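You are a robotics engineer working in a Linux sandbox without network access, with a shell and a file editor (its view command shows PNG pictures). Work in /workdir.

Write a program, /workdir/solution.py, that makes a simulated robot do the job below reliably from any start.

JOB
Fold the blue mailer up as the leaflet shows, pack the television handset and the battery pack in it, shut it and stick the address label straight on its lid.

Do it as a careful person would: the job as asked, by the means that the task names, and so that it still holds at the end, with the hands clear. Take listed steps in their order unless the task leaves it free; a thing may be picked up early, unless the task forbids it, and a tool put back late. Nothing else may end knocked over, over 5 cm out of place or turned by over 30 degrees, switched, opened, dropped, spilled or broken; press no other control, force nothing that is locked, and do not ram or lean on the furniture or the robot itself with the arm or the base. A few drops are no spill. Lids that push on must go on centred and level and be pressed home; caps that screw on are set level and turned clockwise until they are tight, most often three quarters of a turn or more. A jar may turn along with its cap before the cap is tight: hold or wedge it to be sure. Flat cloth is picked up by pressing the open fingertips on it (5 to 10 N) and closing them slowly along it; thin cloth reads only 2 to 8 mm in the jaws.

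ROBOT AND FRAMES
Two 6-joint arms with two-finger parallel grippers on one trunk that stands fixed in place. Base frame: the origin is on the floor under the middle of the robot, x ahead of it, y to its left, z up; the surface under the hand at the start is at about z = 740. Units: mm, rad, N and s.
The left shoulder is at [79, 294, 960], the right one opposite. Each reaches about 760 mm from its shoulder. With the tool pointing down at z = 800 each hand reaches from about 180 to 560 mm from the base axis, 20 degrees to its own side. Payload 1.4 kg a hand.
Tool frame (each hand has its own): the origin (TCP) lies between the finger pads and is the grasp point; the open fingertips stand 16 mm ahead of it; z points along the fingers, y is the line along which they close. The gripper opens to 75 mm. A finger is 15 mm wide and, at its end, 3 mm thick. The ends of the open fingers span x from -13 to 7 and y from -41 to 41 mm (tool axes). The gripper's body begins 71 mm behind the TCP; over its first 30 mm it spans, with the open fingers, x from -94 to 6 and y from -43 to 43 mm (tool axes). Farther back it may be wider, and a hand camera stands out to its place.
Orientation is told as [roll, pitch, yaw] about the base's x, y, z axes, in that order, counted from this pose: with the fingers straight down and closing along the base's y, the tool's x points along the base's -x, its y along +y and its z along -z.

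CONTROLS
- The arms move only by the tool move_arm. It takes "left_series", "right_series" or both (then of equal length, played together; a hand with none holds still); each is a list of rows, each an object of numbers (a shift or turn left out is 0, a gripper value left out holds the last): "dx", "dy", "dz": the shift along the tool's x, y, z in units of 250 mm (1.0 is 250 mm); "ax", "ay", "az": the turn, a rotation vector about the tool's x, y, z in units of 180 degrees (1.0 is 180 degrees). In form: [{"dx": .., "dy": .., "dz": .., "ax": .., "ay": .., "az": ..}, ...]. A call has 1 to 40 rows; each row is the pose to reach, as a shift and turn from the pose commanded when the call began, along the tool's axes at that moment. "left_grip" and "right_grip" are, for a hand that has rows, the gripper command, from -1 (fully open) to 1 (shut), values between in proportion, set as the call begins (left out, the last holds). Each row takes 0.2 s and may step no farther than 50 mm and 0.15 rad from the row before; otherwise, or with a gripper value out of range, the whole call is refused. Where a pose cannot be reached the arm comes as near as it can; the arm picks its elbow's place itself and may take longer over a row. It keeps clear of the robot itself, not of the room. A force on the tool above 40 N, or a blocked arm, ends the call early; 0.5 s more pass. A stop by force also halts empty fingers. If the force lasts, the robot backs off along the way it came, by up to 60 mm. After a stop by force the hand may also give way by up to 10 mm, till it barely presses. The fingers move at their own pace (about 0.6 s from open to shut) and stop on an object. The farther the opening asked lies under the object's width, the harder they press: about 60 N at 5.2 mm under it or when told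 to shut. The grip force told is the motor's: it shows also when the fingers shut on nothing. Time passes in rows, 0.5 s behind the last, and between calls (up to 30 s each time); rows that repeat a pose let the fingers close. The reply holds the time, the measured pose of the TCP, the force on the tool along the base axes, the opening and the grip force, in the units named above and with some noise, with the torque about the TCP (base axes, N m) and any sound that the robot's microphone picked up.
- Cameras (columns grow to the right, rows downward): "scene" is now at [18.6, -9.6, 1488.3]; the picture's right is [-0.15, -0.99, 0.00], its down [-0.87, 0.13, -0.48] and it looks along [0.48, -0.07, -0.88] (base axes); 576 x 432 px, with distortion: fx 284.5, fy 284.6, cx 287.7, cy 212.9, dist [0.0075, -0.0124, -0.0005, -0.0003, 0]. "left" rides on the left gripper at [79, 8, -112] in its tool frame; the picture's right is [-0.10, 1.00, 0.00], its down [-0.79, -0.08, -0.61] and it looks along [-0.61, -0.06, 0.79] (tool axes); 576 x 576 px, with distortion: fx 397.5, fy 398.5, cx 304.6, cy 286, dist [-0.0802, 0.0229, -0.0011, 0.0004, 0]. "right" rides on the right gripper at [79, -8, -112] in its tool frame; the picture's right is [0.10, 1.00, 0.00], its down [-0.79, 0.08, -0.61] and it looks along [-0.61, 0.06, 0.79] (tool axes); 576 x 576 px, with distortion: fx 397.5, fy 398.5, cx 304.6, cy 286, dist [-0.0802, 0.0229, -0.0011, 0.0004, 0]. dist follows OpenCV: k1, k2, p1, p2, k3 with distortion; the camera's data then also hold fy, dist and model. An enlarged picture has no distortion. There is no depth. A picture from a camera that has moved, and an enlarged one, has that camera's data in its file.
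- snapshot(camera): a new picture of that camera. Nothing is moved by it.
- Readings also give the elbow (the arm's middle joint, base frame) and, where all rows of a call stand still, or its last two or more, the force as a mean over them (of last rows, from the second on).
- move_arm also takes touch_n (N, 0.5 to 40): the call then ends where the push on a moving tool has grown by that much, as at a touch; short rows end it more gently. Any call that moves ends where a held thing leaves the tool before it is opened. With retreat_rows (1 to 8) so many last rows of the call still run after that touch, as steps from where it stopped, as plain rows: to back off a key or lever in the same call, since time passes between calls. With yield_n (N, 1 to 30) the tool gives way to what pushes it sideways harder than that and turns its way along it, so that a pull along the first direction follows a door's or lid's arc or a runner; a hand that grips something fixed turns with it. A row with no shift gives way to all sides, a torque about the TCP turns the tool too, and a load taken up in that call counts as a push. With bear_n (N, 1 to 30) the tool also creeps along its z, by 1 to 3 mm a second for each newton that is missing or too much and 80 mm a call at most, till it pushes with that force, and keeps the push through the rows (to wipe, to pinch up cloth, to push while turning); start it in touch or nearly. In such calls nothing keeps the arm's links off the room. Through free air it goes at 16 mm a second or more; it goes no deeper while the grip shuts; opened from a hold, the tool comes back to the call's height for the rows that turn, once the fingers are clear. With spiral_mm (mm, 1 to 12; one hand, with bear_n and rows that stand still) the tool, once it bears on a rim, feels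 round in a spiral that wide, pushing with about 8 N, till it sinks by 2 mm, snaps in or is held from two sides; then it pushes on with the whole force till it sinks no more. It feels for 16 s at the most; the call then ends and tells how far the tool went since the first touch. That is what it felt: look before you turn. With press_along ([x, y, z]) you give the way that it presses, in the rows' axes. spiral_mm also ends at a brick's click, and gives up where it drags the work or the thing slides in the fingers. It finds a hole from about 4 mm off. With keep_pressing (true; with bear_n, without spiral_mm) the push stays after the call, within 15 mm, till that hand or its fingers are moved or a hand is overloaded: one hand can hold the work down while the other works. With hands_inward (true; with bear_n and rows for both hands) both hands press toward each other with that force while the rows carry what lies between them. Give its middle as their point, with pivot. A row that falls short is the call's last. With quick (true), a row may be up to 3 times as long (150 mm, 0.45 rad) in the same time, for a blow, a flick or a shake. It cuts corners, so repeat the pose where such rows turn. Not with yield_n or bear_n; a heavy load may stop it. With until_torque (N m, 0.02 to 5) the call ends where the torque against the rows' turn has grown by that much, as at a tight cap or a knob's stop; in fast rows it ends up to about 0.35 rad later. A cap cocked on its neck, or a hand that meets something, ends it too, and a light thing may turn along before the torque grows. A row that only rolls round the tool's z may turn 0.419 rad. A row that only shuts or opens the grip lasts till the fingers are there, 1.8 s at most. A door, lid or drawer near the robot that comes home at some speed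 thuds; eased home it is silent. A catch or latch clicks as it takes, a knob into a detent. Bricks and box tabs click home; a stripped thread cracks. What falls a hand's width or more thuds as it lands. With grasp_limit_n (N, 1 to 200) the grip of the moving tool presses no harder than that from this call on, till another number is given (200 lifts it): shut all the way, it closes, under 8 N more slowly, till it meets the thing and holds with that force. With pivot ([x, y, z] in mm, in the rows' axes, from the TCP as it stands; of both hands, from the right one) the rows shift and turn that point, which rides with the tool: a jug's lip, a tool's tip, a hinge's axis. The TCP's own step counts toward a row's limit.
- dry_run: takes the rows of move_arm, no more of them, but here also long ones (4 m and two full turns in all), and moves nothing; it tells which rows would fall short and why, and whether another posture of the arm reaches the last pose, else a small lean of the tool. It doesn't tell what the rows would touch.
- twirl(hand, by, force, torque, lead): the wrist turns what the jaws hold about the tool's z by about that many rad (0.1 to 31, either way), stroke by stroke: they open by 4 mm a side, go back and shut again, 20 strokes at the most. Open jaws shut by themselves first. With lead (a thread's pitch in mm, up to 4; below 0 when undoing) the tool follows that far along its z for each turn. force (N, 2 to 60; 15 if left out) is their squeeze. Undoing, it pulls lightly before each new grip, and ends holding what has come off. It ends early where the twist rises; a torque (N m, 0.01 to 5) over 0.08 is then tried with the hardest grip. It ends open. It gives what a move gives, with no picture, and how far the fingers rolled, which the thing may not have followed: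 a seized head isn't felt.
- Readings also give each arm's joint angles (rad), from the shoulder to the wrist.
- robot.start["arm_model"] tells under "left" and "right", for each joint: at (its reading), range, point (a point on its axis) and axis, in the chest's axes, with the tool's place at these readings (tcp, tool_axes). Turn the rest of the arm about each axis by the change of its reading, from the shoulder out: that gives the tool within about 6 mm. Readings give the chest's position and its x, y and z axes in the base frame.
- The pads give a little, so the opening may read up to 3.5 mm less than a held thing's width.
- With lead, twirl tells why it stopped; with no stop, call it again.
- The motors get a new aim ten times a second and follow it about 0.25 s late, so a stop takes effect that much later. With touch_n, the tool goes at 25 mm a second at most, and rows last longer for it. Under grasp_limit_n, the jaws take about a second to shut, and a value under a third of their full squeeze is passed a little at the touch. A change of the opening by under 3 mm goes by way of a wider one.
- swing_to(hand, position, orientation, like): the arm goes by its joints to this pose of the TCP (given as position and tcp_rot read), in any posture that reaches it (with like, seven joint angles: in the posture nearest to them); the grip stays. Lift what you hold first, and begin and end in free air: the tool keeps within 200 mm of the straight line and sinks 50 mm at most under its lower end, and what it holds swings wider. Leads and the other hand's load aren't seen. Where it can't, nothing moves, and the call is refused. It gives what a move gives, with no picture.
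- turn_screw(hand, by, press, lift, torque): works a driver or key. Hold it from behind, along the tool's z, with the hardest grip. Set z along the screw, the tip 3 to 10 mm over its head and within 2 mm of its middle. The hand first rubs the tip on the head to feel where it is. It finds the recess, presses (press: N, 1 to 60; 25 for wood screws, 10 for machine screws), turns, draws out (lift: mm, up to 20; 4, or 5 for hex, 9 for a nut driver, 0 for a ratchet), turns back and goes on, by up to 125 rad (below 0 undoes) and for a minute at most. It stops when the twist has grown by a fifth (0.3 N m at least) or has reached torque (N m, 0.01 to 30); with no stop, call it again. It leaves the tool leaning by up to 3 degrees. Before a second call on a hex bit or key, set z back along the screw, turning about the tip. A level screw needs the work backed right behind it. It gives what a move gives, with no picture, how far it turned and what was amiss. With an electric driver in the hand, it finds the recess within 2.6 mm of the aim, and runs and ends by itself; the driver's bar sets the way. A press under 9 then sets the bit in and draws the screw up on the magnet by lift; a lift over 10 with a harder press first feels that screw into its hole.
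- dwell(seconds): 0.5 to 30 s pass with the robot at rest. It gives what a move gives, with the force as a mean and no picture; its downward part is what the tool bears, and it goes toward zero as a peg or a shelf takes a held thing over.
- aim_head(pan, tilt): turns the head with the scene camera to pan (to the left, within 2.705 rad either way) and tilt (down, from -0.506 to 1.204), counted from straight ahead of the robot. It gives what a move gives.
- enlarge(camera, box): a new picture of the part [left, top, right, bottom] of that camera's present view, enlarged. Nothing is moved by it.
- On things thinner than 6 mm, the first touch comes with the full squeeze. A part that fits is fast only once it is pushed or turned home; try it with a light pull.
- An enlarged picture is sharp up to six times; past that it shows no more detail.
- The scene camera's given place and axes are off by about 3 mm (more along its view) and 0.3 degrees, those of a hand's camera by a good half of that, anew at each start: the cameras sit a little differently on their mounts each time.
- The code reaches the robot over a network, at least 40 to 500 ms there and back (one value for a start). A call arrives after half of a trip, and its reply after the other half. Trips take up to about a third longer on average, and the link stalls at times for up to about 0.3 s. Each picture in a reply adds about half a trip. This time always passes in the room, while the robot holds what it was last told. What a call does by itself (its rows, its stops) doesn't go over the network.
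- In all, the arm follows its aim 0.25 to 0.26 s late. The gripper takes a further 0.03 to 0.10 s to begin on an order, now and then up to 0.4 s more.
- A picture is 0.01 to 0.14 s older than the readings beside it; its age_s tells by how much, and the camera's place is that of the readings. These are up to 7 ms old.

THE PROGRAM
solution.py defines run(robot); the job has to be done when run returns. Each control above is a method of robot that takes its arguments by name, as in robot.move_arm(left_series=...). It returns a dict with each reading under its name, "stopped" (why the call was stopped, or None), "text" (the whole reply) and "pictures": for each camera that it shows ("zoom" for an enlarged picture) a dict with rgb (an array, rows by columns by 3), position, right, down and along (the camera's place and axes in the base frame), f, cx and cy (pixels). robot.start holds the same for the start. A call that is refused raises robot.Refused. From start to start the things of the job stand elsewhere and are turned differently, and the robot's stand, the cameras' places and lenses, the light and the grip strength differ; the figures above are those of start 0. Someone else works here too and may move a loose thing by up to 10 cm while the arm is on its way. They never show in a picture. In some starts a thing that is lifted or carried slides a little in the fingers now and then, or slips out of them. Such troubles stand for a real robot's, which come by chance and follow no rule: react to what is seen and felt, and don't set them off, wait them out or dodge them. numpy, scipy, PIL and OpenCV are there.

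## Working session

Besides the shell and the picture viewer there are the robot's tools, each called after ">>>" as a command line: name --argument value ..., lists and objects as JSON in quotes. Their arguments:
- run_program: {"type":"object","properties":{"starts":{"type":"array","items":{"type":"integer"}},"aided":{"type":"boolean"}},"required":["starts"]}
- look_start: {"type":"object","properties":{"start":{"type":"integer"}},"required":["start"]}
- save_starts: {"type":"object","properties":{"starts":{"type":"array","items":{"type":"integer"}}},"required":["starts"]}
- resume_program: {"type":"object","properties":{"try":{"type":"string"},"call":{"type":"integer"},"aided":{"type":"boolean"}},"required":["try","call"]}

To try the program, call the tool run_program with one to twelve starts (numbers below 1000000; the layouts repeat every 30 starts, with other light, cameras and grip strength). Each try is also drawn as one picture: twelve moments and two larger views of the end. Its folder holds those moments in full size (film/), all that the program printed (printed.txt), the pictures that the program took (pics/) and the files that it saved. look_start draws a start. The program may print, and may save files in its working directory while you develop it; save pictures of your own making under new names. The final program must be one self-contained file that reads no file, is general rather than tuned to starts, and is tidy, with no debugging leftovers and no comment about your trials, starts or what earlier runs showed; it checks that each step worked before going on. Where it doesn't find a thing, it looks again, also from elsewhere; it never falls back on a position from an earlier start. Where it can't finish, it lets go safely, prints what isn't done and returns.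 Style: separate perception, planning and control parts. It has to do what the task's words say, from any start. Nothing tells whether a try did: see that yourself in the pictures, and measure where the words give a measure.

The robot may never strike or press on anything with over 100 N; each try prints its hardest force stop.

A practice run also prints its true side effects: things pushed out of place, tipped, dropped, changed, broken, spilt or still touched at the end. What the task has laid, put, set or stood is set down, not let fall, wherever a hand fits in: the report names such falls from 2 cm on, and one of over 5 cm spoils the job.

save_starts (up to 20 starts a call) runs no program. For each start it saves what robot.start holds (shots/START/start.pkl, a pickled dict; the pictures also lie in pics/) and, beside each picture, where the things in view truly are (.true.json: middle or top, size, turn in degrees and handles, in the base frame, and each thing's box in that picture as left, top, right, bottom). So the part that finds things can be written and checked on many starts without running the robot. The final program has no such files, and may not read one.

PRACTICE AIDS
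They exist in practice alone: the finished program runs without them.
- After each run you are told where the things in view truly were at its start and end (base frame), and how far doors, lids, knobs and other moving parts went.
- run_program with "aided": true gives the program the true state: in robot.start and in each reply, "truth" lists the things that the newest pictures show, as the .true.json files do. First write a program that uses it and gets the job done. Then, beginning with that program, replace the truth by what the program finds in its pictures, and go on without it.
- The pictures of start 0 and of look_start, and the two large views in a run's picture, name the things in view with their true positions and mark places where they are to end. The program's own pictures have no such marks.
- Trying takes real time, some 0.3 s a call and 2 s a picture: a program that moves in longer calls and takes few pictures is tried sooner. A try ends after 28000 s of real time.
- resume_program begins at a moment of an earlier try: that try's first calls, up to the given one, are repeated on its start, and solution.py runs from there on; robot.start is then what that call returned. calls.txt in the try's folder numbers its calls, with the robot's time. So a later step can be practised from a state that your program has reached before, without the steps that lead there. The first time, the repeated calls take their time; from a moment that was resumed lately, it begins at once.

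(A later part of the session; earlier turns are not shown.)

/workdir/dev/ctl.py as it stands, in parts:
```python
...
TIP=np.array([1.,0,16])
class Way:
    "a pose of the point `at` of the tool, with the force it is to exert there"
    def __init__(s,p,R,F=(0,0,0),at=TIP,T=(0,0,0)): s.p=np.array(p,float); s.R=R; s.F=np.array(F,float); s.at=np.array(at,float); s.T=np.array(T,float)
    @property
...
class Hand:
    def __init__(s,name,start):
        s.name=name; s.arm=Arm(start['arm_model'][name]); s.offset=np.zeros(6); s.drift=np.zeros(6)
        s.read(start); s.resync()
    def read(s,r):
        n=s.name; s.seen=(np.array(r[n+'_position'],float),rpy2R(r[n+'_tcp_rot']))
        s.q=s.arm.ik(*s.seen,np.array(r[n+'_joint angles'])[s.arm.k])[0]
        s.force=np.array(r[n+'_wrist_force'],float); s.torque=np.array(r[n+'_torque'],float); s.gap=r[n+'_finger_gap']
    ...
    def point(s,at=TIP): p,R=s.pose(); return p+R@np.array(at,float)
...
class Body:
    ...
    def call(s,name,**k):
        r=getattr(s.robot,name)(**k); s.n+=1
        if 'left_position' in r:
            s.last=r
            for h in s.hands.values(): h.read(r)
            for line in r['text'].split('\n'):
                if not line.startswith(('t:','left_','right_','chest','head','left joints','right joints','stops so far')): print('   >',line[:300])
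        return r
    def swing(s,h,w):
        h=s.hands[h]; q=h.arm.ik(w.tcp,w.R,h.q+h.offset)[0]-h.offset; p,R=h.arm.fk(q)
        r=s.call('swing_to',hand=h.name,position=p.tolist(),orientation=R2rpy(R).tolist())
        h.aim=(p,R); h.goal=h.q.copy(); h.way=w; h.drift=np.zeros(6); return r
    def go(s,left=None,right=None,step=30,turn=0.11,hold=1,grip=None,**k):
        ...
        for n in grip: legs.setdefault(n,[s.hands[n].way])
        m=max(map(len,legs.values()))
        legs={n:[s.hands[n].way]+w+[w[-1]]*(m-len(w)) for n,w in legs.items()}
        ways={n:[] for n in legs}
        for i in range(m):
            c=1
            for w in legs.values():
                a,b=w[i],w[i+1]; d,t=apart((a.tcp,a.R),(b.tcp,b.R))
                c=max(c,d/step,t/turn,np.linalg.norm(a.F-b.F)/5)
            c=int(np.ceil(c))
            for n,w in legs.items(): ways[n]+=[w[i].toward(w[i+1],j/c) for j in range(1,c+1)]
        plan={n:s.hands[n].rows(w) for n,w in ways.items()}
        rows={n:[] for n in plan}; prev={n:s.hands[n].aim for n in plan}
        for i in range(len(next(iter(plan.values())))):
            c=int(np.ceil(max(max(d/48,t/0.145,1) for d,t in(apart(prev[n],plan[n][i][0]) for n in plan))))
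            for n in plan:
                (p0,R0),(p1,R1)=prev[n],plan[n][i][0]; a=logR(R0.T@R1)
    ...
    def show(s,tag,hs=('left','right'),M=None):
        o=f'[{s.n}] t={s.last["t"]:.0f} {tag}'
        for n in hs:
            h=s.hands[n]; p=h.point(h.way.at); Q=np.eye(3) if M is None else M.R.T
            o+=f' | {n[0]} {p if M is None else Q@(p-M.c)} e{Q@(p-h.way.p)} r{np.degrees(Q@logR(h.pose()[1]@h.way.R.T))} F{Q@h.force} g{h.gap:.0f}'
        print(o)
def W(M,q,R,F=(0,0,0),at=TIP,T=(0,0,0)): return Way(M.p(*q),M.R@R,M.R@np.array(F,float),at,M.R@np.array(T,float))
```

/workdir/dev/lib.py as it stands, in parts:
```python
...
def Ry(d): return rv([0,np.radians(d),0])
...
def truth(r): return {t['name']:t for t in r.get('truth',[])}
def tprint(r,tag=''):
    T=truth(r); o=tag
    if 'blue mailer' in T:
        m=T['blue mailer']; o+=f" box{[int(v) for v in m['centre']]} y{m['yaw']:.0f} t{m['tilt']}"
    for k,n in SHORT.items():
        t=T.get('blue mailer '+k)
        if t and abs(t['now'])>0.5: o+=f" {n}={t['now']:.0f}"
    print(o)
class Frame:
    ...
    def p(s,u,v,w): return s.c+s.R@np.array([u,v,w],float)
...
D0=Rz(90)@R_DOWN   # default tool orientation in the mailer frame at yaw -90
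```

```bash
cd /workdir; python3 - <<'E'
s=open('dev/ctl.py').read()
s=s.replace("def __init__(s,p,R,F=(0,0,0),at=TIP,T=(0,0,0)): s.p=","def __init__(s,p,R,F=(0,0,0),at=TIP,T=(0,0,0),n=1): s.n=n; s.p=")
s=s.replace("c=max(c,d/step,t/turn,np.linalg.norm(a.F-b.F)/5)","c=max(c,b.n if b is not a else 1,d/step,t/turn,np.linalg.norm(a.F-b.F)/5)")
s=s.replace("def W(M,q,R,F=(0,0,0),at=TIP,T=(0,0,0)): return Way(M.p(*q),M.R@R,M.R@np.array(F,float),at,M.R@np.array(T,float))","def W(M,q,R,F=(0,0,0),at=TIP,T=(0,0,0),n=1): return Way(M.p(*q),M.R@R,M.R@np.array(F,float),at,M.R@np.array(T,float),n)")
open('dev/ctl.py','w').write(s)
E
cat > dev/e11.py <<'E'
def run(robot):
    b=Body(robot); m=truth(robot.start)['blue mailer']; M=Frame(m['centre'],m['yaw'])
    b.right.offset=np.radians([-0.39,0.54,-0.61,1.64,0.94,5.43]); b.left.offset=np.radians([1.61,-0.31,1.52,-4.2,2.5,0.26])
    def look(tag,cam='right'):
        r=b.call('snapshot',camera=cam); T=truth(r)
        a=np.radians(np.cumsum([T.get('blue mailer right '+n,{'now':0})['now'] for n in('outer wall','wall top','inner wall')])); h=np.sin(a)@[61,6.7,58.5]
        tprint(r,tag+f' h={h:.1f} F'+str(M.R.T@b.right.force)+str(M.R.T@(b.right.point(b.right.way.at)-M.c))); return h
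    RL=Ry(-20)@D0
    b.swing('right',W(M,(240,0,120),D0)); b.swing('left',W(M,(-60,0,100),RL))
    b.go(left=W(M,(-55,0,15),RL),grip={'left':1,'right':1})
    H=lambda F,n=1:W(M,(-55,0,1),RL,F,n=n)
    b.go(left=[H((0,0,0),3),H((0,0,-4),2),H((0,0,-22))],step=8); b.show('press',M=M)
    CL=(1,3,16)
    P=lambda u,w,F=(0,0,0),t=0,n=1:W(M,(u,0,w),Ry(t)@D0,F,CL,n=n)
    for k in range(3):
        b.go(right=[P(229,20,t=5),P(229,4,t=5),P(229,0,(0,0,-3),5,4),P(224.5,0,(-6,0,-3),5,4)],step=20)
        b.go(right=[P(224.5,0,(-6,0,0),5),P(224,12,(-6,0,0),7),P(221,25,(-6,0,1),15),P(216,35,(-5,0,1),25),P(210,45,(-4,0,1),35)],step=8)
        if look('lift')>25: break
        b.go(right=[P(235,40,t=8)])
    else: return
    P=lambda u,w,F=(0,0,0),t=0:W(M,(u,0,w),Ry(t)@D0,F)
    b.go(right=[P(195,45,t=45),P(170,35,t=45)],step=12)
    if look('under')<25: return
    def A(a,r,T=0,t=45):
        c,s=np.cos(np.radians(a)),np.sin(np.radians(a)); return P(98+r*c+3*s,r*s-3*c+(3 if a>150 else 0),(-T*s,0,T*c),t)
    for top,wait in((110,0),(110,12),(145,0),(178,0),(178,10)):
        b.go(right=[A(a,50,2) for a in range(40,top+1,15)]+[A(top,50,3)],step=15); look(f'{top}')
        if wait: b.call('dwell',seconds=wait)
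        b.go(right=[A(a,50) for a in range(top,69,-15)]+[P(150,50,t=45),P(175,55,t=45)],step=25); look('rel')
    b.call('dwell',seconds=10); look('rel 10s')
    print(time.time()-b.t0)
E
cat dev/lib.py dev/kin.py dev/ctl.py dev/e11.py > solution.py
```

```text
(no output)
```

>>> run_program --starts '[7]' --aided true

```text
start 7: the program ran to its end; ended at 30 s after 16 calls; force stops 0; side effects: order is still touched; picture: runs/016_start7/film.png
truly, at the start (base frame, mm): blue mailer middle [387.0, -64.0, 741.0], turned -100.0 degrees; television handset middle [358.0, 300.0, 749.0], turned 136.0 degrees; blue mailer inside top [391.0, -65.0, 743.0], turned -100.0 degrees; battery pack middle [279.0, 124.0, 748.0], turned 176.0 degrees; address label middle [358.0, -464.0, 815.0], turned -115.0 degrees; blue mailer right front ear middle [285.0, -167.0, 741.0], turned to -0.0 degrees (shut 90.0, open 0.0); blue mailer right outer wall middle [365.0, -191.0, 741.0], turned to -0.0 degrees (shut 90.0, open 0.0); blue mailer front wall middle [304.0, -50.0, 741.0], turned to 0.0 degrees (shut 90.0, open 0.0); blue mailer right wall top middle [359.0, -225.0, 741.0], turned to 0.0 degrees (shut 90.0, open 0.0); blue mailer right inner wall middle [353.0, -257.0, 741.0], turned to 0.0 degrees (shut 90.0, open 0.0); blue mailer right back ear middle [448.0, -196.0, 741.0], turned to 0.0 degrees (shut 90.0, open 0.0); blue mailer left front ear middle [326.0, 67.0, 741.0], turned to -0.0 degrees (shut 90.0, open 0.0); blue mailer back wall middle [470.0, -79.0, 741.0], turned to -0.0 degrees (shut 90.0, open 0.0); blue mailer left outer wall middle [409.0, 63.0, 741.0], turned to -0.0 degrees (shut 90.0, open 0.0); blue mailer left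 wall top middle [415.0, 96.0, 741.0], turned to 0.0 degrees (shut 90.0, open 0.0); blue mailer left inner wall middle [421.0, 129.0, 741.0], turned to 0.0 degrees (shut 90.0, open 0.0)
truly, at the end (base frame, mm): blue mailer middle [387.0, -64.0, 741.0], turned -100.0 degrees; television handset middle [358.0, 300.0, 749.0], turned 136.0 degrees; blue mailer inside top [391.0, -65.0, 743.0], turned -100.0 degrees; battery pack middle [279.0, 124.0, 748.0], turned 176.0 degrees; address label middle [358.0, -464.0, 815.0], turned -115.0 degrees; blue mailer left outer wall middle [409.0, 63.0, 741.0], turned to 0.0 degrees (shut 90.0, open 0.0); blue mailer right inner wall middle [353.0, -257.0, 742.0], turned to -0.2 degrees (shut 90.0, open 0.0); blue mailer right wall top middle [359.0, -225.0, 742.0], turned to -0.4 degrees (shut 90.0, open 0.0); blue mailer left front ear middle [326.0, 67.0, 742.0], turned to 0.0 degrees (shut 90.0, open 0.0); blue mailer left wall top middle [415.0, 96.0, 742.0], turned to -0.0 degrees (shut 90.0, open 0.0); blue mailer left back ear middle [489.0, 38.0, 742.0], turned to 0.0 degrees (shut 90.0, open 0.0); blue mailer front wall middle [304.0, -50.0, 742.0], turned to 0.0 degrees (shut 90.0, open 0.0); blue mailer back wall middle [470.0, -79.0, 741.0], turned to 0.0 degrees (shut 90.0, open 0.0); blue mailer right outer wall middle [365.0, -191.0, 742.0], turned to 0.3 degrees (shut 90.0, open 0.0); blue mailer left inner wall middle [421.0, 129.0, 742.0], turned to -0.0 degrees (shut 90.0, open 0.0); blue mailer right back ear middle [448.0, -195.0, 742.0], turned to -0.0 degrees (shut 90.0, open 0.0)
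truly, parts that move: blue mailer right front ear turns from 90 (shut) to 0 (open) degrees: -0 at the start, -0 to -0 on the way, -0 at the end; blue mailer right outer wall turns from 90 (shut) to 0 (open) degrees: -0 at the start, -0 to 0.3 on the way, 0.3 at the end; blue mailer front wall turns from 90 (shut) to 0 (open) degrees: 0 at the start, 0 to 0 on the way, 0 at the end; blue mailer right wall top turns from 90 (shut) to 0 (open) degrees: 0 at the start, -0.4 to 0 on the way, -0.4 at the end; blue mailer right inner wall turns from 90 (shut) to 0 (open) degrees: 0 at the start, -0.2 to 0 on the way, -0.2 at the end; blue mailer right back ear turns from 90 (shut) to 0 (open) degrees: 0 at the start, 0 to 0 on the way, -0 at the end; blue mailer left front ear turns from 90 (shut) to 0 (open) degrees: -0 at the start, -0 to -0 on the way, 0 at the end; blue mailer back wall turns from 90 (shut) to 0 (open) degrees: -0 at the start, -0 to -0 on the way, 0 at the end
[4] t=6 press | l [-60.9  -3.1  -5. ] e[-5.9 -3.1 -6. ] r[-0.1  1.  -0.2] F[-1.3  0.5 23.9] g0 | r [240.2  -3.1 117.8] e[ 0.2 -3.1 -2.2] r[-0.5  0.   0.2] F[0.2 0.6 0.9] g0
lift h=0.2 F[-1.7 -2.7  2. ][195.9  -0.9  54.2] box[387, -64, 741] y-100 t0
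lift h=-0.0 F[-0.6 -1.   1.1][196.2  -0.8  53.9] box[387, -64, 741] y-100 t0
lift h=0.0 F[-1.4 -0.7  0.2][194.5  -2.   53.7] box[387, -64, 741] y-100 t0
```

```bash
cd /workdir; cat > dev/e12.py <<'E'
def run(robot):
    b=Body(robot); m=truth(robot.start)['blue mailer']; M=Frame(m['centre'],m['yaw'])
    b.right.offset=np.radians([-0.39,0.54,-0.61,1.64,0.94,5.43]); b.left.offset=np.radians([1.61,-0.31,1.52,-4.2,2.5,0.26])
    RL=Ry(-20)@D0
    b.swing('right',W(M,(240,0,120),D0)); b.swing('left',W(M,(-60,0,100),RL))
    b.go(left=W(M,(-55,0,15),RL),grip={'left':1,'right':1})
    H=lambda F,n=1:W(M,(-55,0,1),RL,F,n=n)
    b.go(left=[H((0,0,0),3),H((0,0,-4),2),H((0,0,-22))],step=8); b.show('press',M=M)
    def trial(name,at,t,g,down,push,R0=D0):
        P=lambda u,w,F=(0,0,0),n=1:W(M,(u,0,w),Ry(t)@R0,F,at,n=n)
        pos=lambda:str(M.R.T@(b.right.point(at)-M.c))+str(M.R.T@b.right.force)
        b.go(right=[P(231,15)],grip={'right':g},hold=0)
        o=f'{name} t{t} d{down} p{push} '
        if b.go(right=[P(230,3),P(230,0,(0,0,-2),4),P(230,0,(0,0,-down),2)],step=12)['stopped']: raise SystemExit
        o+=pos()
        b.go(right=[P(224.5,0,(-push,0,-down),4)],step=12); o+=' push '+pos()
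        b.go(right=[P(224.5,0,(-push,0,0)),P(224,10,(-push,0,0))],step=6); o+=' lift '+pos(); print(o)
        b.go(right=[P(224.5,8,(-1,0,0)),P(232,12)],step=15,hold=0)
    CL=(1,3,16); OP=(1,-37.5,16); ED=(8,0,16)
    for t,down,push in((5,3,6),(5,5,6),(0,3,6),(0,5,6),(-5,5,6),(10,5,6),(5,7,8),(0,7,8),(5,3,4),(5,5,10)): trial('closed',CL,t,1,down,push)
    for t,down,push in((3,3,6),(3,5,6),(10,3,6),(10,5,6),(20,5,6),(10,5,10)): trial('open',OP,t,-1,down,push)
    tprint(b.call('snapshot',camera='right'))
    print(time.time()-b.t0)
E
cat dev/lib.py dev/kin.py dev/ctl.py dev/e12.py > solution.py
```

```text
(no output)
```

>>> run_program --starts '[7]' --aided true

```text
start 7: the program ran to its end; ended at 123 s after 85 calls; force stops 0; side effects: order is still touched; picture: runs/017_start7/film.png
truly, at the start (base frame, mm): blue mailer middle [387.0, -64.0, 741.0], turned -100.0 degrees; television handset middle [358.0, 300.0, 749.0], turned 136.0 degrees; blue mailer inside top [391.0, -65.0, 743.0], turned -100.0 degrees; battery pack middle [279.0, 124.0, 748.0], turned 176.0 degrees; address label middle [358.0, -464.0, 815.0], turned -115.0 degrees; blue mailer right front ear middle [285.0, -167.0, 741.0], turned to -0.0 degrees (shut 90.0, open 0.0); blue mailer right outer wall middle [365.0, -191.0, 741.0], turned to -0.0 degrees (shut 90.0, open 0.0); blue mailer front wall middle [304.0, -50.0, 741.0], turned to 0.0 degrees (shut 90.0, open 0.0); blue mailer right wall top middle [359.0, -225.0, 741.0], turned to 0.0 degrees (shut 90.0, open 0.0); blue mailer right inner wall middle [353.0, -257.0, 741.0], turned to 0.0 degrees (shut 90.0, open 0.0); blue mailer right back ear middle [448.0, -196.0, 741.0], turned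 to 0.0 degrees (shut 90.0, open 0.0); blue mailer left front ear middle [326.0, 67.0, 741.0], turned to -0.0 degrees (shut 90.0, open 0.0); blue mailer back wall middle [470.0, -79.0, 741.0], turned to -0.0 degrees (shut 90.0, open 0.0); blue mailer left outer wall middle [409.0, 63.0, 741.0], turned to -0.0 degrees (shut 90.0, open 0.0); blue mailer left wall top middle [415.0, 96.0, 741.0], turned to 0.0 degrees (shut 90.0, open 0.0); blue mailer left inner wall middle [421.0, 129.0, 741.0], turned to 0.0 degrees (shut 90.0, open 0.0)
truly, at the end (base frame, mm): blue mailer middle [387.0, -63.0, 741.0], turned -100.0 degrees; television handset middle [358.0, 300.0, 749.0], turned 136.0 degrees; blue mailer inside top [391.0, -64.0, 743.0], turned -100.0 degrees; battery pack middle [279.0, 124.0, 748.0], turned 176.0 degrees; address label middle [358.0, -464.0, 815.0], turned -115.0 degrees; blue mailer right inner wall middle [354.0, -256.0, 743.0], turned to 1.0 degrees (shut 90.0, open 0.0); blue mailer right wall top middle [359.0, -224.0, 742.0], turned to 0.9 degrees (shut 90.0, open 0.0); blue mailer left outer wall middle [409.0, 64.0, 742.0], turned to 0.3 degrees (shut 90.0, open 0.0); blue mailer right outer wall middle [365.0, -190.0, 742.0], turned to 0.3 degrees (shut 90.0, open 0.0); blue mailer left front ear middle [326.0, 68.0, 742.0], turned to 0.0 degrees (shut 90.0, open 0.0); blue mailer left wall top middle [415.0, 97.0, 742.0], turned to -0.0 degrees (shut 90.0, open 0.0); blue mailer front wall middle [304.0, -49.0, 742.0], turned to 0.3 degrees (shut 90.0, open 0.0); blue mailer left back ear middle [490.0, 40.0, 742.0], turned to 0.0 degrees (shut 90.0, open 0.0); blue mailer back wall middle [471.0, -78.0, 742.0], turned to 0.0 degrees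 (shut 90.0, open 0.0); blue mailer right back ear middle [449.0, -194.0, 742.0], turned to -0.0 degrees (shut 90.0, open 0.0); blue mailer right front ear middle [285.0, -166.0, 742.0], turned to -0.0 degrees (shut 90.0, open 0.0)
truly, parts that move: blue mailer right front ear turns from 90 (shut) to 0 (open) degrees: -0 at the start, -0 to -0 on the way, -0 at the end; blue mailer right outer wall turns from 90 (shut) to 0 (open) degrees: -0 at the start, -0 to 3.4 on the way, 0.3 at the end; blue mailer front wall turns from 90 (shut) to 0 (open) degrees: 0 at the start, 0 to 0.3 on the way, 0.3 at the end; blue mailer right wall top turns from 90 (shut) to 0 (open) degrees: 0 at the start, 0 to 5.9 on the way, 0.9 at the end; blue mailer right inner wall turns from 90 (shut) to 0 (open) degrees: 0 at the start, 0 to 5.7 on the way, 1 at the end; blue mailer right back ear turns from 90 (shut) to 0 (open) degrees: 0 at the start, 0 to 0 on the way, -0 at the end; blue mailer left front ear turns from 90 (shut) to 0 (open) degrees: -0 at the start, -0 to -0 on the way, 0 at the end; blue mailer back wall turns from 90 (shut) to 0 (open) degrees: -0 at the start, -0 to -0 on the way, 0 at the end
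[4] t=6 press | l [-60.6  -4.8  -5.2] e[-5.6 -4.8 -6.2] r[-0.5  1.   0. ] F[-0.6 -0.  23.8] g0 | r [240.3  -3.1 118.2] e[ 0.3 -3.1 -1.8] r[-0.6 -0.1 -0. ] F[-0.1 -0.2  1.5] g0
closed t5 d3 p6 [231.3  -2.8  -0.9][-0.2 -1.3  7.1] push [223.3  -2.6  -0.8][ 6.9 -2.2  5.3] lift [222.5  -2.1  12.1][ 7.6 -1.2 -2. ]
closed t5 d5 p6 [230.8  -3.8  -1.2][ 0.4 -1.3  7.5] push [223.6  -3.2  -1. ][ 7.1 -0.6  6.2] lift [222.5  -2.8  11. ][ 7.3 -0.7 -1.5]
closed t0 d3 p6 [230.6  -3.2  -1.5][1.4 0.3 6.7] push [223.8  -2.8  -1.2][ 7.5 -2.2  4.6] lift [222.5  -2.3   9.8][ 6.7 -0.6 -1.1]
closed t0 d5 p6 [230.8  -3.5  -1.7][-0.2  2.4  7. ] push [223.9  -3.3  -1.2][ 6.6 -0.1  6.6] lift [222.7  -2.3  10.1][ 5.7  0.6 -1.9]
closed t-5 d5 p6 [230.7  -2.2  -1.7][0.7 1.3 6.7] push [224.   -1.7  -1.5][ 6.8 -2.8  4.6] lift [222.9  -1.1   9.3][ 5.3 -0.6 -0.8]
closed t10 d5 p6 [230.6  -4.4  -1.1][0.4 0.1 7.6] push [226.4  -4.2  -0.6][ 7.3 -1.3  7.7] lift [222.9  -3.2   9.6][ 7.5 -3.  -0.1]
closed t5 d7 p8 [231.3  -2.   -1.8][0.4 0.5 9.5] push [227.1  -1.7  -1.2][10.8 -1.1 10.2] lift [221.7  -0.6   9.3][ 7.5  0.3 -2. ]
closed t0 d7 p8 [231.6  -3.   -1.8][1.1 2.1 9.5] push [222.9  -2.5  -1.7][ 8.5 -2.   8.4] lift [221.4  -1.7  10.2][ 8.  -1.8 -2. ]
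closed t5 d3 p4 [230.5  -2.9  -1. ][-0.9  0.9  6.5] push [226.9  -3.1  -0.9][ 5.8 -1.9  5.3] lift [222.7  -2.3   9.9][ 5.1 -1.  -1.9]
closed t5 d5 p10 [229.8  -2.1  -1.5][ 0.9 -0.4  7.8] push [221.1  -1.4  -0.9][11.  -2.3  7.1] lift [220.   -0.6  11.6][ 8.5 -1.  -2.8]
open t3 d3 p6 [229.9  -3.2  -1.2][-0.2  0.5  4.5] push [222.1  -2.5  -1.1][ 5.5 -3.9  4.4] lift [221.1  -2.2  10.6][ 6.  -0.8 -1.5]
open t3 d5 p6 [232.2  -3.6  -1.5][ 1.3 -2.5  6.8] push [222.9  -3.1  -1.6][ 7.  -3.1  5.6] lift [221.3  -2.7   9.6][ 6.2 -0.5 -1.9]
open t10 d3 p6 [230.6  -3.1  -1. ][-0.5 -0.2  5.3] push [221.9  -2.7  -0.8][ 6.6 -1.4  4.1] lift [221.4  -2.2  10.4][ 6.4 -0.4 -2. ]
open t10 d5 p6 [229.9  -3.2  -1.2][0.8 1.5 8. ] push [222.9  -3.   -0.9][ 5.9 -1.6  7.4] lift [221.4  -2.2   9.1][ 5.  -1.1 -2. ]
open t20 d5 p6 [231.2  -3.   -0.7][0.9 1.9 8.6] push [226.5  -3.1  -0.5][8.  0.2 7.4] lift [221.8  -2.8  10.3][ 5.2  0.1 -1.8]
open t10 d5 p10 [230.5  -3.1  -1.4][-0.2  0.3  7. ] push [220.8  -2.5  -0.9][ 9.8 -2.8  5.3] lift [219.8  -1.9  12.2][ 9.1 -0.9 -0.6]
 box[387, -63, 741] y-100 t0 Rt=1 Ri=1
203.98663473129272
```

```bash
cd /workdir; python3 - <<'E'
s=open('dev/e11.py').read()
s=s.replace("""        b.go(right=[P(229,20,t=5),P(229,4,t=5),P(229,0,(0,0,-3),5,4),P(224.5,0,(-6,0,-3),5,4)],step=20)
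""","""        b.go(right=[P(230,20,t=3),P(230,3,t=3),P(230,0,(0,0,-2),3,4),P(230,0,(0,0,-4),3,2)],step=20)
        b.go(right=[P(224.5,0,(-6,0,-4),3,4)])
""")
open('dev/e11.py','w').write(s)
E
cat dev/lib.py dev/kin.py dev/ctl.py dev/e11.py > solution.py
```

```text
(no output)
```

>>> run_program --starts '[7]' --aided true

```text
start 7: the program ran to its end; ended at 33 s after 19 calls; force stops 0; side effects: order is still touched; picture: runs/018_start7/film.png
truly, at the start (base frame, mm): blue mailer middle [387.0, -64.0, 741.0], turned -100.0 degrees; television handset middle [358.0, 300.0, 749.0], turned 136.0 degrees; blue mailer inside top [391.0, -65.0, 743.0], turned -100.0 degrees; battery pack middle [279.0, 124.0, 748.0], turned 176.0 degrees; address label middle [358.0, -464.0, 815.0], turned -115.0 degrees; blue mailer right front ear middle [285.0, -167.0, 741.0], turned to -0.0 degrees (shut 90.0, open 0.0); blue mailer right outer wall middle [365.0, -191.0, 741.0], turned to -0.0 degrees (shut 90.0, open 0.0); blue mailer front wall middle [304.0, -50.0, 741.0], turned to 0.0 degrees (shut 90.0, open 0.0); blue mailer right wall top middle [359.0, -225.0, 741.0], turned to 0.0 degrees (shut 90.0, open 0.0); blue mailer right inner wall middle [353.0, -257.0, 741.0], turned to 0.0 degrees (shut 90.0, open 0.0); blue mailer right back ear middle [448.0, -196.0, 741.0], turned to 0.0 degrees (shut 90.0, open 0.0); blue mailer left front ear middle [326.0, 67.0, 741.0], turned to -0.0 degrees (shut 90.0, open 0.0); blue mailer back wall middle [470.0, -79.0, 741.0], turned to -0.0 degrees (shut 90.0, open 0.0); blue mailer left outer wall middle [409.0, 63.0, 741.0], turned to -0.0 degrees (shut 90.0, open 0.0); blue mailer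 left wall top middle [415.0, 96.0, 741.0], turned to 0.0 degrees (shut 90.0, open 0.0); blue mailer left inner wall middle [421.0, 129.0, 741.0], turned to 0.0 degrees (shut 90.0, open 0.0)
truly, at the end (base frame, mm): blue mailer middle [387.0, -64.0, 741.0], turned -100.0 degrees; television handset middle [358.0, 300.0, 749.0], turned 136.0 degrees; blue mailer inside top [391.0, -65.0, 743.0], turned -100.0 degrees; battery pack middle [279.0, 124.0, 748.0], turned 176.0 degrees; address label middle [358.0, -464.0, 815.0], turned -115.0 degrees; blue mailer left outer wall middle [409.0, 63.0, 741.0], turned to 0.0 degrees (shut 90.0, open 0.0); blue mailer right inner wall middle [353.0, -257.0, 742.0], turned to 0.0 degrees (shut 90.0, open 0.0); blue mailer right wall top middle [359.0, -225.0, 742.0], turned to -0.2 degrees (shut 90.0, open 0.0); blue mailer left front ear middle [326.0, 67.0, 742.0], turned to 0.0 degrees (shut 90.0, open 0.0); blue mailer left wall top middle [415.0, 96.0, 742.0], turned to -0.0 degrees (shut 90.0, open 0.0); blue mailer left back ear middle [489.0, 38.0, 742.0], turned to 0.0 degrees (shut 90.0, open 0.0); blue mailer front wall middle [304.0, -50.0, 742.0], turned to 0.0 degrees (shut 90.0, open 0.0); blue mailer back wall middle [470.0, -79.0, 741.0], turned to 0.0 degrees (shut 90.0, open 0.0); blue mailer right outer wall middle [365.0, -191.0, 742.0], turned to 0.1 degrees (shut 90.0, open 0.0); blue mailer left inner wall middle [421.0, 129.0, 742.0], turned to -0.0 degrees (shut 90.0, open 0.0); blue mailer right back ear middle [448.0, -196.0, 742.0], turned to -0.0 degrees (shut 90.0, open 0.0)
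truly, parts that move: blue mailer right front ear turns from 90 (shut) to 0 (open) degrees: -0 at the start, -0 to -0 on the way, -0 at the end; blue mailer right outer wall turns from 90 (shut) to 0 (open) degrees: -0 at the start, -0 to 0.2 on the way, 0.1 at the end; blue mailer front wall turns from 90 (shut) to 0 (open) degrees: 0 at the start, 0 to 0 on the way, 0 at the end; blue mailer right wall top turns from 90 (shut) to 0 (open) degrees: 0 at the start, -0.2 to 0 on the way, -0.2 at the end; blue mailer right inner wall turns from 90 (shut) to 0 (open) degrees: 0 at the start, -0.1 to 0.1 on the way, 0 at the end; blue mailer right back ear turns from 90 (shut) to 0 (open) degrees: 0 at the start, 0 to 0 on the way, -0 at the end; blue mailer left front ear turns from 90 (shut) to 0 (open) degrees: -0 at the start, -0 to -0 on the way, 0 at the end; blue mailer back wall turns from 90 (shut) to 0 (open) degrees: -0 at the start, -0 to -0 on the way, 0 at the end
[4] t=6 press | l [-60.8  -3.1  -5.1] e[-5.8 -3.1 -6.1] r[ 0.   1.  -0.1] F[-1.5 -0.2 23.8] g0 | r [240.2  -3.1 117.8] e[ 0.2 -3.1 -2.2] r[-0.5  0.   0.2] F[0.2 0.6 0.9] g0
lift h=-0.1 F[-2.4 -2.3  1. ][195.7  -2.1  54. ] box[387, -64, 741] y-100 t0
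lift h=0.1 F[-1.4 -2.9 -0.1][196.2  -2.7  53.1] box[387, -64, 741] y-100 t0
lift h=-0.0 F[-1.  -3.3  0.7][195.9  -2.2  54.1] box[387, -64, 741] y-100 t0
```

```bash
cd /workdir; python3 - <<'E'
s=open('dev/e11.py').read()
a=s.index("    for k in range(3):"); z=s.index("    P=lambda u,w,F=(0,0,0),t=0:W")
s=s[:a]+"""    for k in range(3):
        b.go(right=[P(230,20,t=3),P(230,3,t=3),P(230,0,(0,0,-2),3,4),P(230,0,(0,0,-4),3,2)],step=20)
        b.go(right=[P(224.5,0,(-5,0,-4),3,4)]); b.show('push',['right'],M)
        for u,w in((224,10),(222,20),(218,30),(212,40)):
            b.go(right=[P(u,w,(-5,0,0),3,3)]); h=look(f'lift {w}')
        if h>25: break
        b.go(right=[P(235,40,t=8)])
    else: return
    b.go(right=[P(222,20,t=3),P(245,15,t=3)],step=12); look('rel')
"""+s[z:]
s=s.replace("b.go(right=[P(195,45,t=45),P(170,35,t=45)],step=12)","b.go(right=[P(240,8,t=40),P(232,3,t=40)]); b.go(right=[P(215,3,t=40),P(195,15,t=40),P(160,25,t=45)],step=12)")
open('dev/e11.py','w').write(s)
E
cat dev/lib.py dev/kin.py dev/ctl.py dev/e11.py > solution.py
```

```text
(no output)
```

>>> run_program --starts '[7]' --aided true

```text
start 7: the program ran to its end; ended at 46 s after 41 calls; force stops 1, the hardest at 40 N; side effects: order is still touched; picture: runs/019_start7/film.png
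truly, at the start (base frame, mm): blue mailer middle [387.0, -64.0, 741.0], turned -100.0 degrees; television handset middle [358.0, 300.0, 749.0], turned 136.0 degrees; blue mailer inside top [391.0, -65.0, 743.0], turned -100.0 degrees; battery pack middle [279.0, 124.0, 748.0], turned 176.0 degrees; address label middle [358.0, -464.0, 815.0], turned -115.0 degrees; blue mailer right front ear middle [285.0, -167.0, 741.0], turned to -0.0 degrees (shut 90.0, open 0.0); blue mailer right outer wall middle [365.0, -191.0, 741.0], turned to -0.0 degrees (shut 90.0, open 0.0); blue mailer front wall middle [304.0, -50.0, 741.0], turned to 0.0 degrees (shut 90.0, open 0.0); blue mailer right wall top middle [359.0, -225.0, 741.0], turned to 0.0 degrees (shut 90.0, open 0.0); blue mailer right inner wall middle [353.0, -257.0, 741.0], turned to 0.0 degrees (shut 90.0, open 0.0); blue mailer right back ear middle [448.0, -196.0, 741.0], turned to 0.0 degrees (shut 90.0, open 0.0); blue mailer left front ear middle [326.0, 67.0, 741.0], turned to -0.0 degrees (shut 90.0, open 0.0); blue mailer back wall middle [470.0, -79.0, 741.0], turned to -0.0 degrees (shut 90.0, open 0.0); blue mailer left outer wall middle [409.0, 63.0, 741.0], turned to -0.0 degrees (shut 90.0, open 0.0); blue mailer left wall top middle [415.0, 96.0, 741.0], turned to 0.0 degrees (shut 90.0, open 0.0); blue mailer left inner wall middle [421.0, 129.0, 741.0], turned to 0.0 degrees (shut 90.0, open 0.0)
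truly, at the end (base frame, mm): blue mailer middle [393.0, -46.0, 741.0], turned -98.0 degrees; television handset middle [358.0, 300.0, 749.0], turned 136.0 degrees; blue mailer inside top [397.0, -47.0, 743.0], turned -98.0 degrees; battery pack middle [279.0, 124.0, 748.0], turned 176.0 degrees; address label middle [358.0, -464.0, 815.0], turned -115.0 degrees; blue mailer right inner wall middle [365.0, -240.0, 743.0], turned to 0.1 degrees (shut 90.0, open 0.0); blue mailer left outer wall middle [411.0, 82.0, 742.0], turned to 0.6 degrees (shut 90.0, open 0.0); blue mailer right wall top middle [369.0, -207.0, 742.0], turned to 1.4 degrees (shut 90.0, open 0.0); blue mailer front wall middle [309.0, -34.0, 742.0], turned to 0.3 degrees (shut 90.0, open 0.0); blue mailer left front ear middle [328.0, 83.0, 742.0], turned to 0.0 degrees (shut 90.0, open 0.0); blue mailer left wall top middle [416.0, 115.0, 742.0], turned to -0.0 degrees (shut 90.0, open 0.0); blue mailer right outer wall middle [374.0, -174.0, 742.0], turned to 0.2 degrees (shut 90.0, open 0.0); blue mailer back wall middle [477.0, -58.0, 742.0], turned to 0.1 degrees (shut 90.0, open 0.0); blue mailer left back ear middle [492.0, 59.0, 742.0], turned to 0.2 degrees (shut 90.0, open 0.0); blue mailer left inner wall middle [421.0, 148.0, 742.0], turned to -0.0 degrees (shut 90.0, open 0.0); blue mailer right back ear middle [458.0, -176.0, 742.0], turned to 0.0 degrees (shut 90.0, open 0.0)
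truly, parts that move: blue mailer right front ear turns from 90 (shut) to 0 (open) degrees: -0 at the start, -0 to -0 on the way, 0 at the end; blue mailer right outer wall turns from 90 (shut) to 0 (open) degrees: -0 at the start, -0 to 5.3 on the way, 0.2 at the end; blue mailer front wall turns from 90 (shut) to 0 (open) degrees: 0 at the start, 0 to 0.3 on the way, 0.3 at the end; blue mailer right wall top turns from 90 (shut) to 0 (open) degrees: 0 at the start, -0.8 to 15.4 on the way, 1.4 at the end; blue mailer right inner wall turns from 90 (shut) to 0 (open) degrees: 0 at the start, -0.7 to 14.7 on the way, 0.1 at the end; blue mailer right back ear turns from 90 (shut) to 0 (open) degrees: 0 at the start, 0 to 0 on the way, 0 at the end; blue mailer left front ear turns from 90 (shut) to 0 (open) degrees: -0 at the start, -0 to -0 on the way, 0 at the end; blue mailer back wall turns from 90 (shut) to 0 (open) degrees: -0 at the start, -0 to 0.1 on the way, 0.1 at the end
[4] t=6 press | l [-60.7  -4.7  -5.3] e[-5.7 -4.7 -6.3] r[-0.4  1.   0. ] F[-0.6  1.1 23.9] g0 | r [240.3  -3.1 118.2] e[ 0.3 -3.1 -1.8] r[-0.6 -0.1 -0. ] F[-0.1 -0.2  1.5] g0
[6] t=11 push | r [223.8  -2.7  -0.9] e[-0.7 -2.7 -0.9] r[-0.4  0.3 -0.4] F[ 6.3 -2.1  6.9] g0
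lift 10 h=10.4 F[ 4.8 -0.5 -1.4][222.9  -2.2  10.4] box[387, -64, 741] y-100 t0 Ro=2 Rt=3 Ri=2
lift 20 h=21.8 F[ 6.7 -1.2 -0.8][220.8  -2.2  22. ] box[387, -64, 741] y-100 t0 Ro=4 Rt=6 Ri=6
lift 30 h=31.1 F[ 6.4 -0.6 -0.3][217.3  -2.1  31.5] box[387, -64, 741] y-100 t0 Ro=4 Rt=11 Ri=11
lift 40 h=-0.1 F[ 1.  -2.1 -0.5][188.4   4.5  44.3] box[387, -64, 741] y-100 t0 Ro=1 Rt=-1 Ri=-1
[17] t=22 push | r [223.7  -1.8  -0.9] e[-0.8 -1.8 -0.9] r[-0.   0.2 -0.3] F[ 5.9 -2.5  5.2] g0
lift 10 h=10.7 F[ 5.7 -0.9 -1.5][222.9  -1.3  10.6] box[387, -64, 741] y-100 t0 Ro=3 Rt=2 Ri=2
lift 20 h=20.6 F[ 6.1  0.7 -1.9][221.5  -1.2  20.9] box[387, -64, 741] y-100 t0 Ro=5 Rt=5 Ri=5
lift 30 h=0.9 F[ 1.2  0.7 -1.9][199.2  -0.2  33. ] box[387, -64, 741] y-100 t0
lift 40 h=0.9 F[ 0.9  0.5 -1.5][190.9   5.6  42.5] box[387, -64, 741] y-100 t0
[28] t=34 push | r [224.7  -2.2  -1. ] e[ 0.2 -2.2 -1. ] r[-0.5 -0.  -0.5] F[ 5.6 -0.6  5.6] g0
lift 10 h=11.7 F[ 3.8 -1.  -1.7][223.1  -1.9  11. ] box[387, -64, 741] y-100 t0 Ro=3 Rt=3 Ri=2
lift 20 h=21.4 F[ 4.6  0.5 -1.2][221.2  -1.4  20.9] box[387, -64, 741] y-100 t0 Ro=5 Rt=5 Ri=5
lift 30 h=31.9 F[ 5.3 -0.8 -1. ][217.8  -1.5  31.7] box[387, -64, 741] y-100 t0 Ro=5 Rt=10 Ri=10
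lift 40 h=41.9 F[ 6.1 -1.  -0.3][211.9  -1.5  41.8] box[387, -64, 741] y-100 t0 Ro=5 Rt=15 Ri=15
rel h=2.4 F[-1.   0.   0.6][248.5  -2.   12.7] box[387, -64, 741] y-100 t0 Rt=2 Ri=1
   > stopped in row 8 (left hand): the force on the tool passed its limit at 40 N (the readings are from after the stop); the commanded pose is now the measured one
under h=2.1 F[-0.5 -2.2  0.4][210.6   8.4   0.2] box[393, -46, 741] y-98 t0 Lo=1 Rt=1
```

```bash
cd /workdir; python3 - <<'E'
s=open('dev/e11.py').read()
a=s.index("    for k in range(3):"); z=s.index("    def A(a,r")
s=s[:a]+"""    for k in range(4):
        b.go(right=[P(230,20,t=3),P(230,3,t=3),P(230,0,(0,0,-2),3,4),P(230,0,(0,0,-4),3,2)],step=20)
        b.go(right=[P(224.5,0,(-6,0,-4),3,4)]); b.show('push',['right'],M)
        b.go(right=[P(224,8,(-6,0,0),3),P(222,20,(-6,0,0),3),P(217,33,(-6,0,0),3),P(207,46,(-6,0,0),3),P(200,50,(-5,0,0),3),P(215,38,(0,0,0),3),P(235,30,t=3)]); h=look('rel')
        if h>5: break
    else: return
    b.go(right=[P(232,3,t=10),P(232,0,(0,0,-1),10,3)])
    b.go(right=[P(224,0,(-2,0,0),10,2),P(220,10,(-3,0,0),10),P(205,30,(-2,0,0),20),P(185,35,t=35),P(160,25,t=45)],step=12)
    if look('under')<25: return
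    P=lambda u,w,F=(0,0,0),t=0:W(M,(u,0,w),Ry(t)@D0,F)
"""+s[z:]
s=s.replace("(0,0,-22)","(0,0,-15)")
open('dev/e11.py','w').write(s)
E
cat dev/lib.py dev/kin.py dev/ctl.py dev/e11.py > solution.py
```

```text
(no output)
```

>>> run_program --starts '[7]' --aided true

```text
start 7: the program ran to its end; ended at 88 s after 39 calls; force stops 0; side effects: order is still touched; picture: runs/020_start7/film.png
truly, at the start (base frame, mm): blue mailer middle [387.0, -64.0, 741.0], turned -100.0 degrees; television handset middle [358.0, 300.0, 749.0], turned 136.0 degrees; blue mailer inside top [391.0, -65.0, 743.0], turned -100.0 degrees; battery pack middle [279.0, 124.0, 748.0], turned 176.0 degrees; address label middle [358.0, -464.0, 815.0], turned -115.0 degrees; blue mailer right front ear middle [285.0, -167.0, 741.0], turned to -0.0 degrees (shut 90.0, open 0.0); blue mailer right outer wall middle [365.0, -191.0, 741.0], turned to -0.0 degrees (shut 90.0, open 0.0); blue mailer front wall middle [304.0, -50.0, 741.0], turned to 0.0 degrees (shut 90.0, open 0.0); blue mailer right wall top middle [359.0, -225.0, 741.0], turned to 0.0 degrees (shut 90.0, open 0.0); blue mailer right inner wall middle [353.0, -257.0, 741.0], turned to 0.0 degrees (shut 90.0, open 0.0); blue mailer right back ear middle [448.0, -196.0, 741.0], turned to 0.0 degrees (shut 90.0, open 0.0); blue mailer left front ear middle [326.0, 67.0, 741.0], turned to -0.0 degrees (shut 90.0, open 0.0); blue mailer back wall middle [470.0, -79.0, 741.0], turned to -0.0 degrees (shut 90.0, open 0.0); blue mailer left outer wall middle [409.0, 63.0, 741.0], turned to -0.0 degrees (shut 90.0, open 0.0); blue mailer left wall top middle [415.0, 96.0, 741.0], turned to 0.0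 degrees (shut 90.0, open 0.0); blue mailer left inner wall middle [421.0, 129.0, 741.0], turned to 0.0 degrees (shut 90.0, open 0.0)
truly, at the end (base frame, mm): blue mailer middle [389.0, -60.0, 741.0], turned -99.0 degrees; television handset middle [358.0, 300.0, 749.0], turned 136.0 degrees; blue mailer inside top [393.0, -60.0, 743.0], turned -99.0 degrees; battery pack middle [279.0, 124.0, 748.0], turned 176.0 degrees; address label middle [358.0, -464.0, 815.0], turned -115.0 degrees; blue mailer left outer wall middle [410.0, 68.0, 742.0], turned to 0.1 degrees (shut 90.0, open 0.0); blue mailer right wall top middle [372.0, -162.0, 806.0], turned to 12.0 degrees (shut 90.0, open 0.0); blue mailer right outer wall middle [373.0, -159.0, 772.0], turned to 84.7 degrees (shut 90.0, open 0.0); blue mailer left front ear middle [326.0, 71.0, 742.0], turned to 0.0 degrees (shut 90.0, open 0.0); blue mailer right inner wall middle [374.0, -154.0, 838.0], turned to 7.1 degrees (shut 90.0, open 0.0); blue mailer left wall top middle [415.0, 101.0, 742.0], turned to -0.0 degrees (shut 90.0, open 0.0); blue mailer front wall middle [306.0, -46.0, 741.0], turned to 0.0 degrees (shut 90.0, open 0.0); blue mailer left back ear middle [490.0, 44.0, 742.0], turned to 0.0 degrees (shut 90.0, open 0.0); blue mailer back wall middle [473.0, -73.0, 741.0], turned to 0.0 degrees (shut 90.0, open 0.0); blue mailer right back ear middle [452.0, -190.0, 742.0], turned to 0.0 degrees (shut 90.0, open 0.0); blue mailer right front ear middle [288.0, -163.0, 742.0], turned to 0.0 degrees (shut 90.0, open 0.0)
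truly, parts that move: blue mailer right front ear turns from 90 (shut) to 0 (open) degrees: -0 at the start, -0 to -0 on the way, 0 at the end; blue mailer right outer wall turns from 90 (shut) to 0 (open) degrees: -0 at the start, -0 to 142.3 on the way, 84.7 at the end; blue mailer front wall turns from 90 (shut) to 0 (open) degrees: 0 at the start, 0 to 0.1 on the way, 0 at the end; blue mailer right wall top turns from 90 (shut) to 0 (open) degrees: 0 at the start, -0.7 to 30.4 on the way, 12 at the end; blue mailer right inner wall turns from 90 (shut) to 0 (open) degrees: 0 at the start, -0.6 to 19.4 on the way, 7.1 at the end; blue mailer right back ear turns from 90 (shut) to 0 (open) degrees: 0 at the start, 0 to 0 on the way, 0 at the end; blue mailer left front ear turns from 90 (shut) to 0 (open) degrees: -0 at the start, -0 to -0 on the way, 0 at the end; blue mailer back wall turns from 90 (shut) to 0 (open) degrees: -0 at the start, -0 to -0 on the way, 0 at the end
[4] t=6 press | l [-59.5  -3.4  -4.1] e[-4.5 -3.4 -5.1] r[-0.2  0.8 -0.2] F[-1.1  0.9 16.8] g0 | r [240.4  -2.7 117.9] e[ 0.4 -2.7 -2.1] r[-0.7  0.1  0.1] F[ 0.2 -0.9  0.7] g0
[6] t=11 push | r [223.1  -2.8  -1.1] e[-1.4 -2.8 -1.1] r[-0.4  0.7 -0.4] F[ 8.2 -3.2  6. ] g0
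rel h=0.4 F[-1.7  2.5  0.8][233.1  -3.   29.6] box[387, -64, 741] y-100 t0 Ro=1 Rt=-1 Ri=-1
[10] t=18 push | r [223.6  -3.3  -1. ] e[-0.9 -3.3 -1. ] r[-0.5  0.8 -0.3] F[ 7.8 -1.   7.2] g0
rel h=17.3 F[-0.4  0.5  1.5][237.   -2.6  26.7] box[387, -64, 741] y-100 t0 Rt=10 Ri=7
under h=70.3 F[ 1.  -1.6  2. ][165.6  -3.   21. ] box[387, -64, 741] y-100 t0 Ro=13 Rt=30 Ri=19
110 h=113.9 F[2.7 0.2 2.7][84.8 -1.5 44.7] box[389, -60, 741] y-99 t0 Ro=104 Rt=12 Ri=7
rel h=107.8 F[-1.6 -2.5  0.5][175.5  -1.   53.4] box[389, -60, 741] y-99 t0 Ro=50 Rt=12 Ri=7
110 h=111.0 F[1.7 0.4 2.3][81.5 -2.1 47.2] box[389, -60, 741] y-99 t0 Ro=107 Rt=12 Ri=7
rel h=118.2 F[-1.4 -2.   0.4][174.3  -0.5  54.4] box[389, -60, 741] y-99 t0 Ro=62 Rt=12 Ri=7
145 h=63.8 F[ 3.2 -3.8  5.7][58.8 -2.7 31.4] box[389, -60, 741] y-99 t0 Ro=140 Rt=12 Ri=7
rel h=123.2 F[-2.2 -2.6  0.8][175.3   2.1  54.8] box[389, -60, 741] y-99 t0 Ro=72 Rt=12 Ri=7
178 h=58.9 F[14.  -5.8 19.1][56.7 -3.4 27.5] box[389, -60, 741] y-99 t0 Ro=142 Rt=12 Ri=7
rel h=124.5 F[-1.  -2.4  0.8][174.1  -0.   52.3] box[389, -60, 741] y-99 t0 Ro=78 Rt=12 Ri=7
178 h=58.9 F[15.6 -6.  18.8][57.7 -3.7 26.7] box[389, -60, 741] y-99 t0 Ro=142 Rt=12 Ri=7
rel h=124.2 F[-1.8 -3.2  0.3][175.4   0.3  53.7] box[389, -59, 741] y-99 t0 Ro=85 Rt=12 Ri=7
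rel 10s h=124.2 F[-1.  -2.6  0.6][175.7   0.9  53.8] box[389, -60, 741] y-99 t0 Ro=85 Rt=12 Ri=7
169.91903591156006
```

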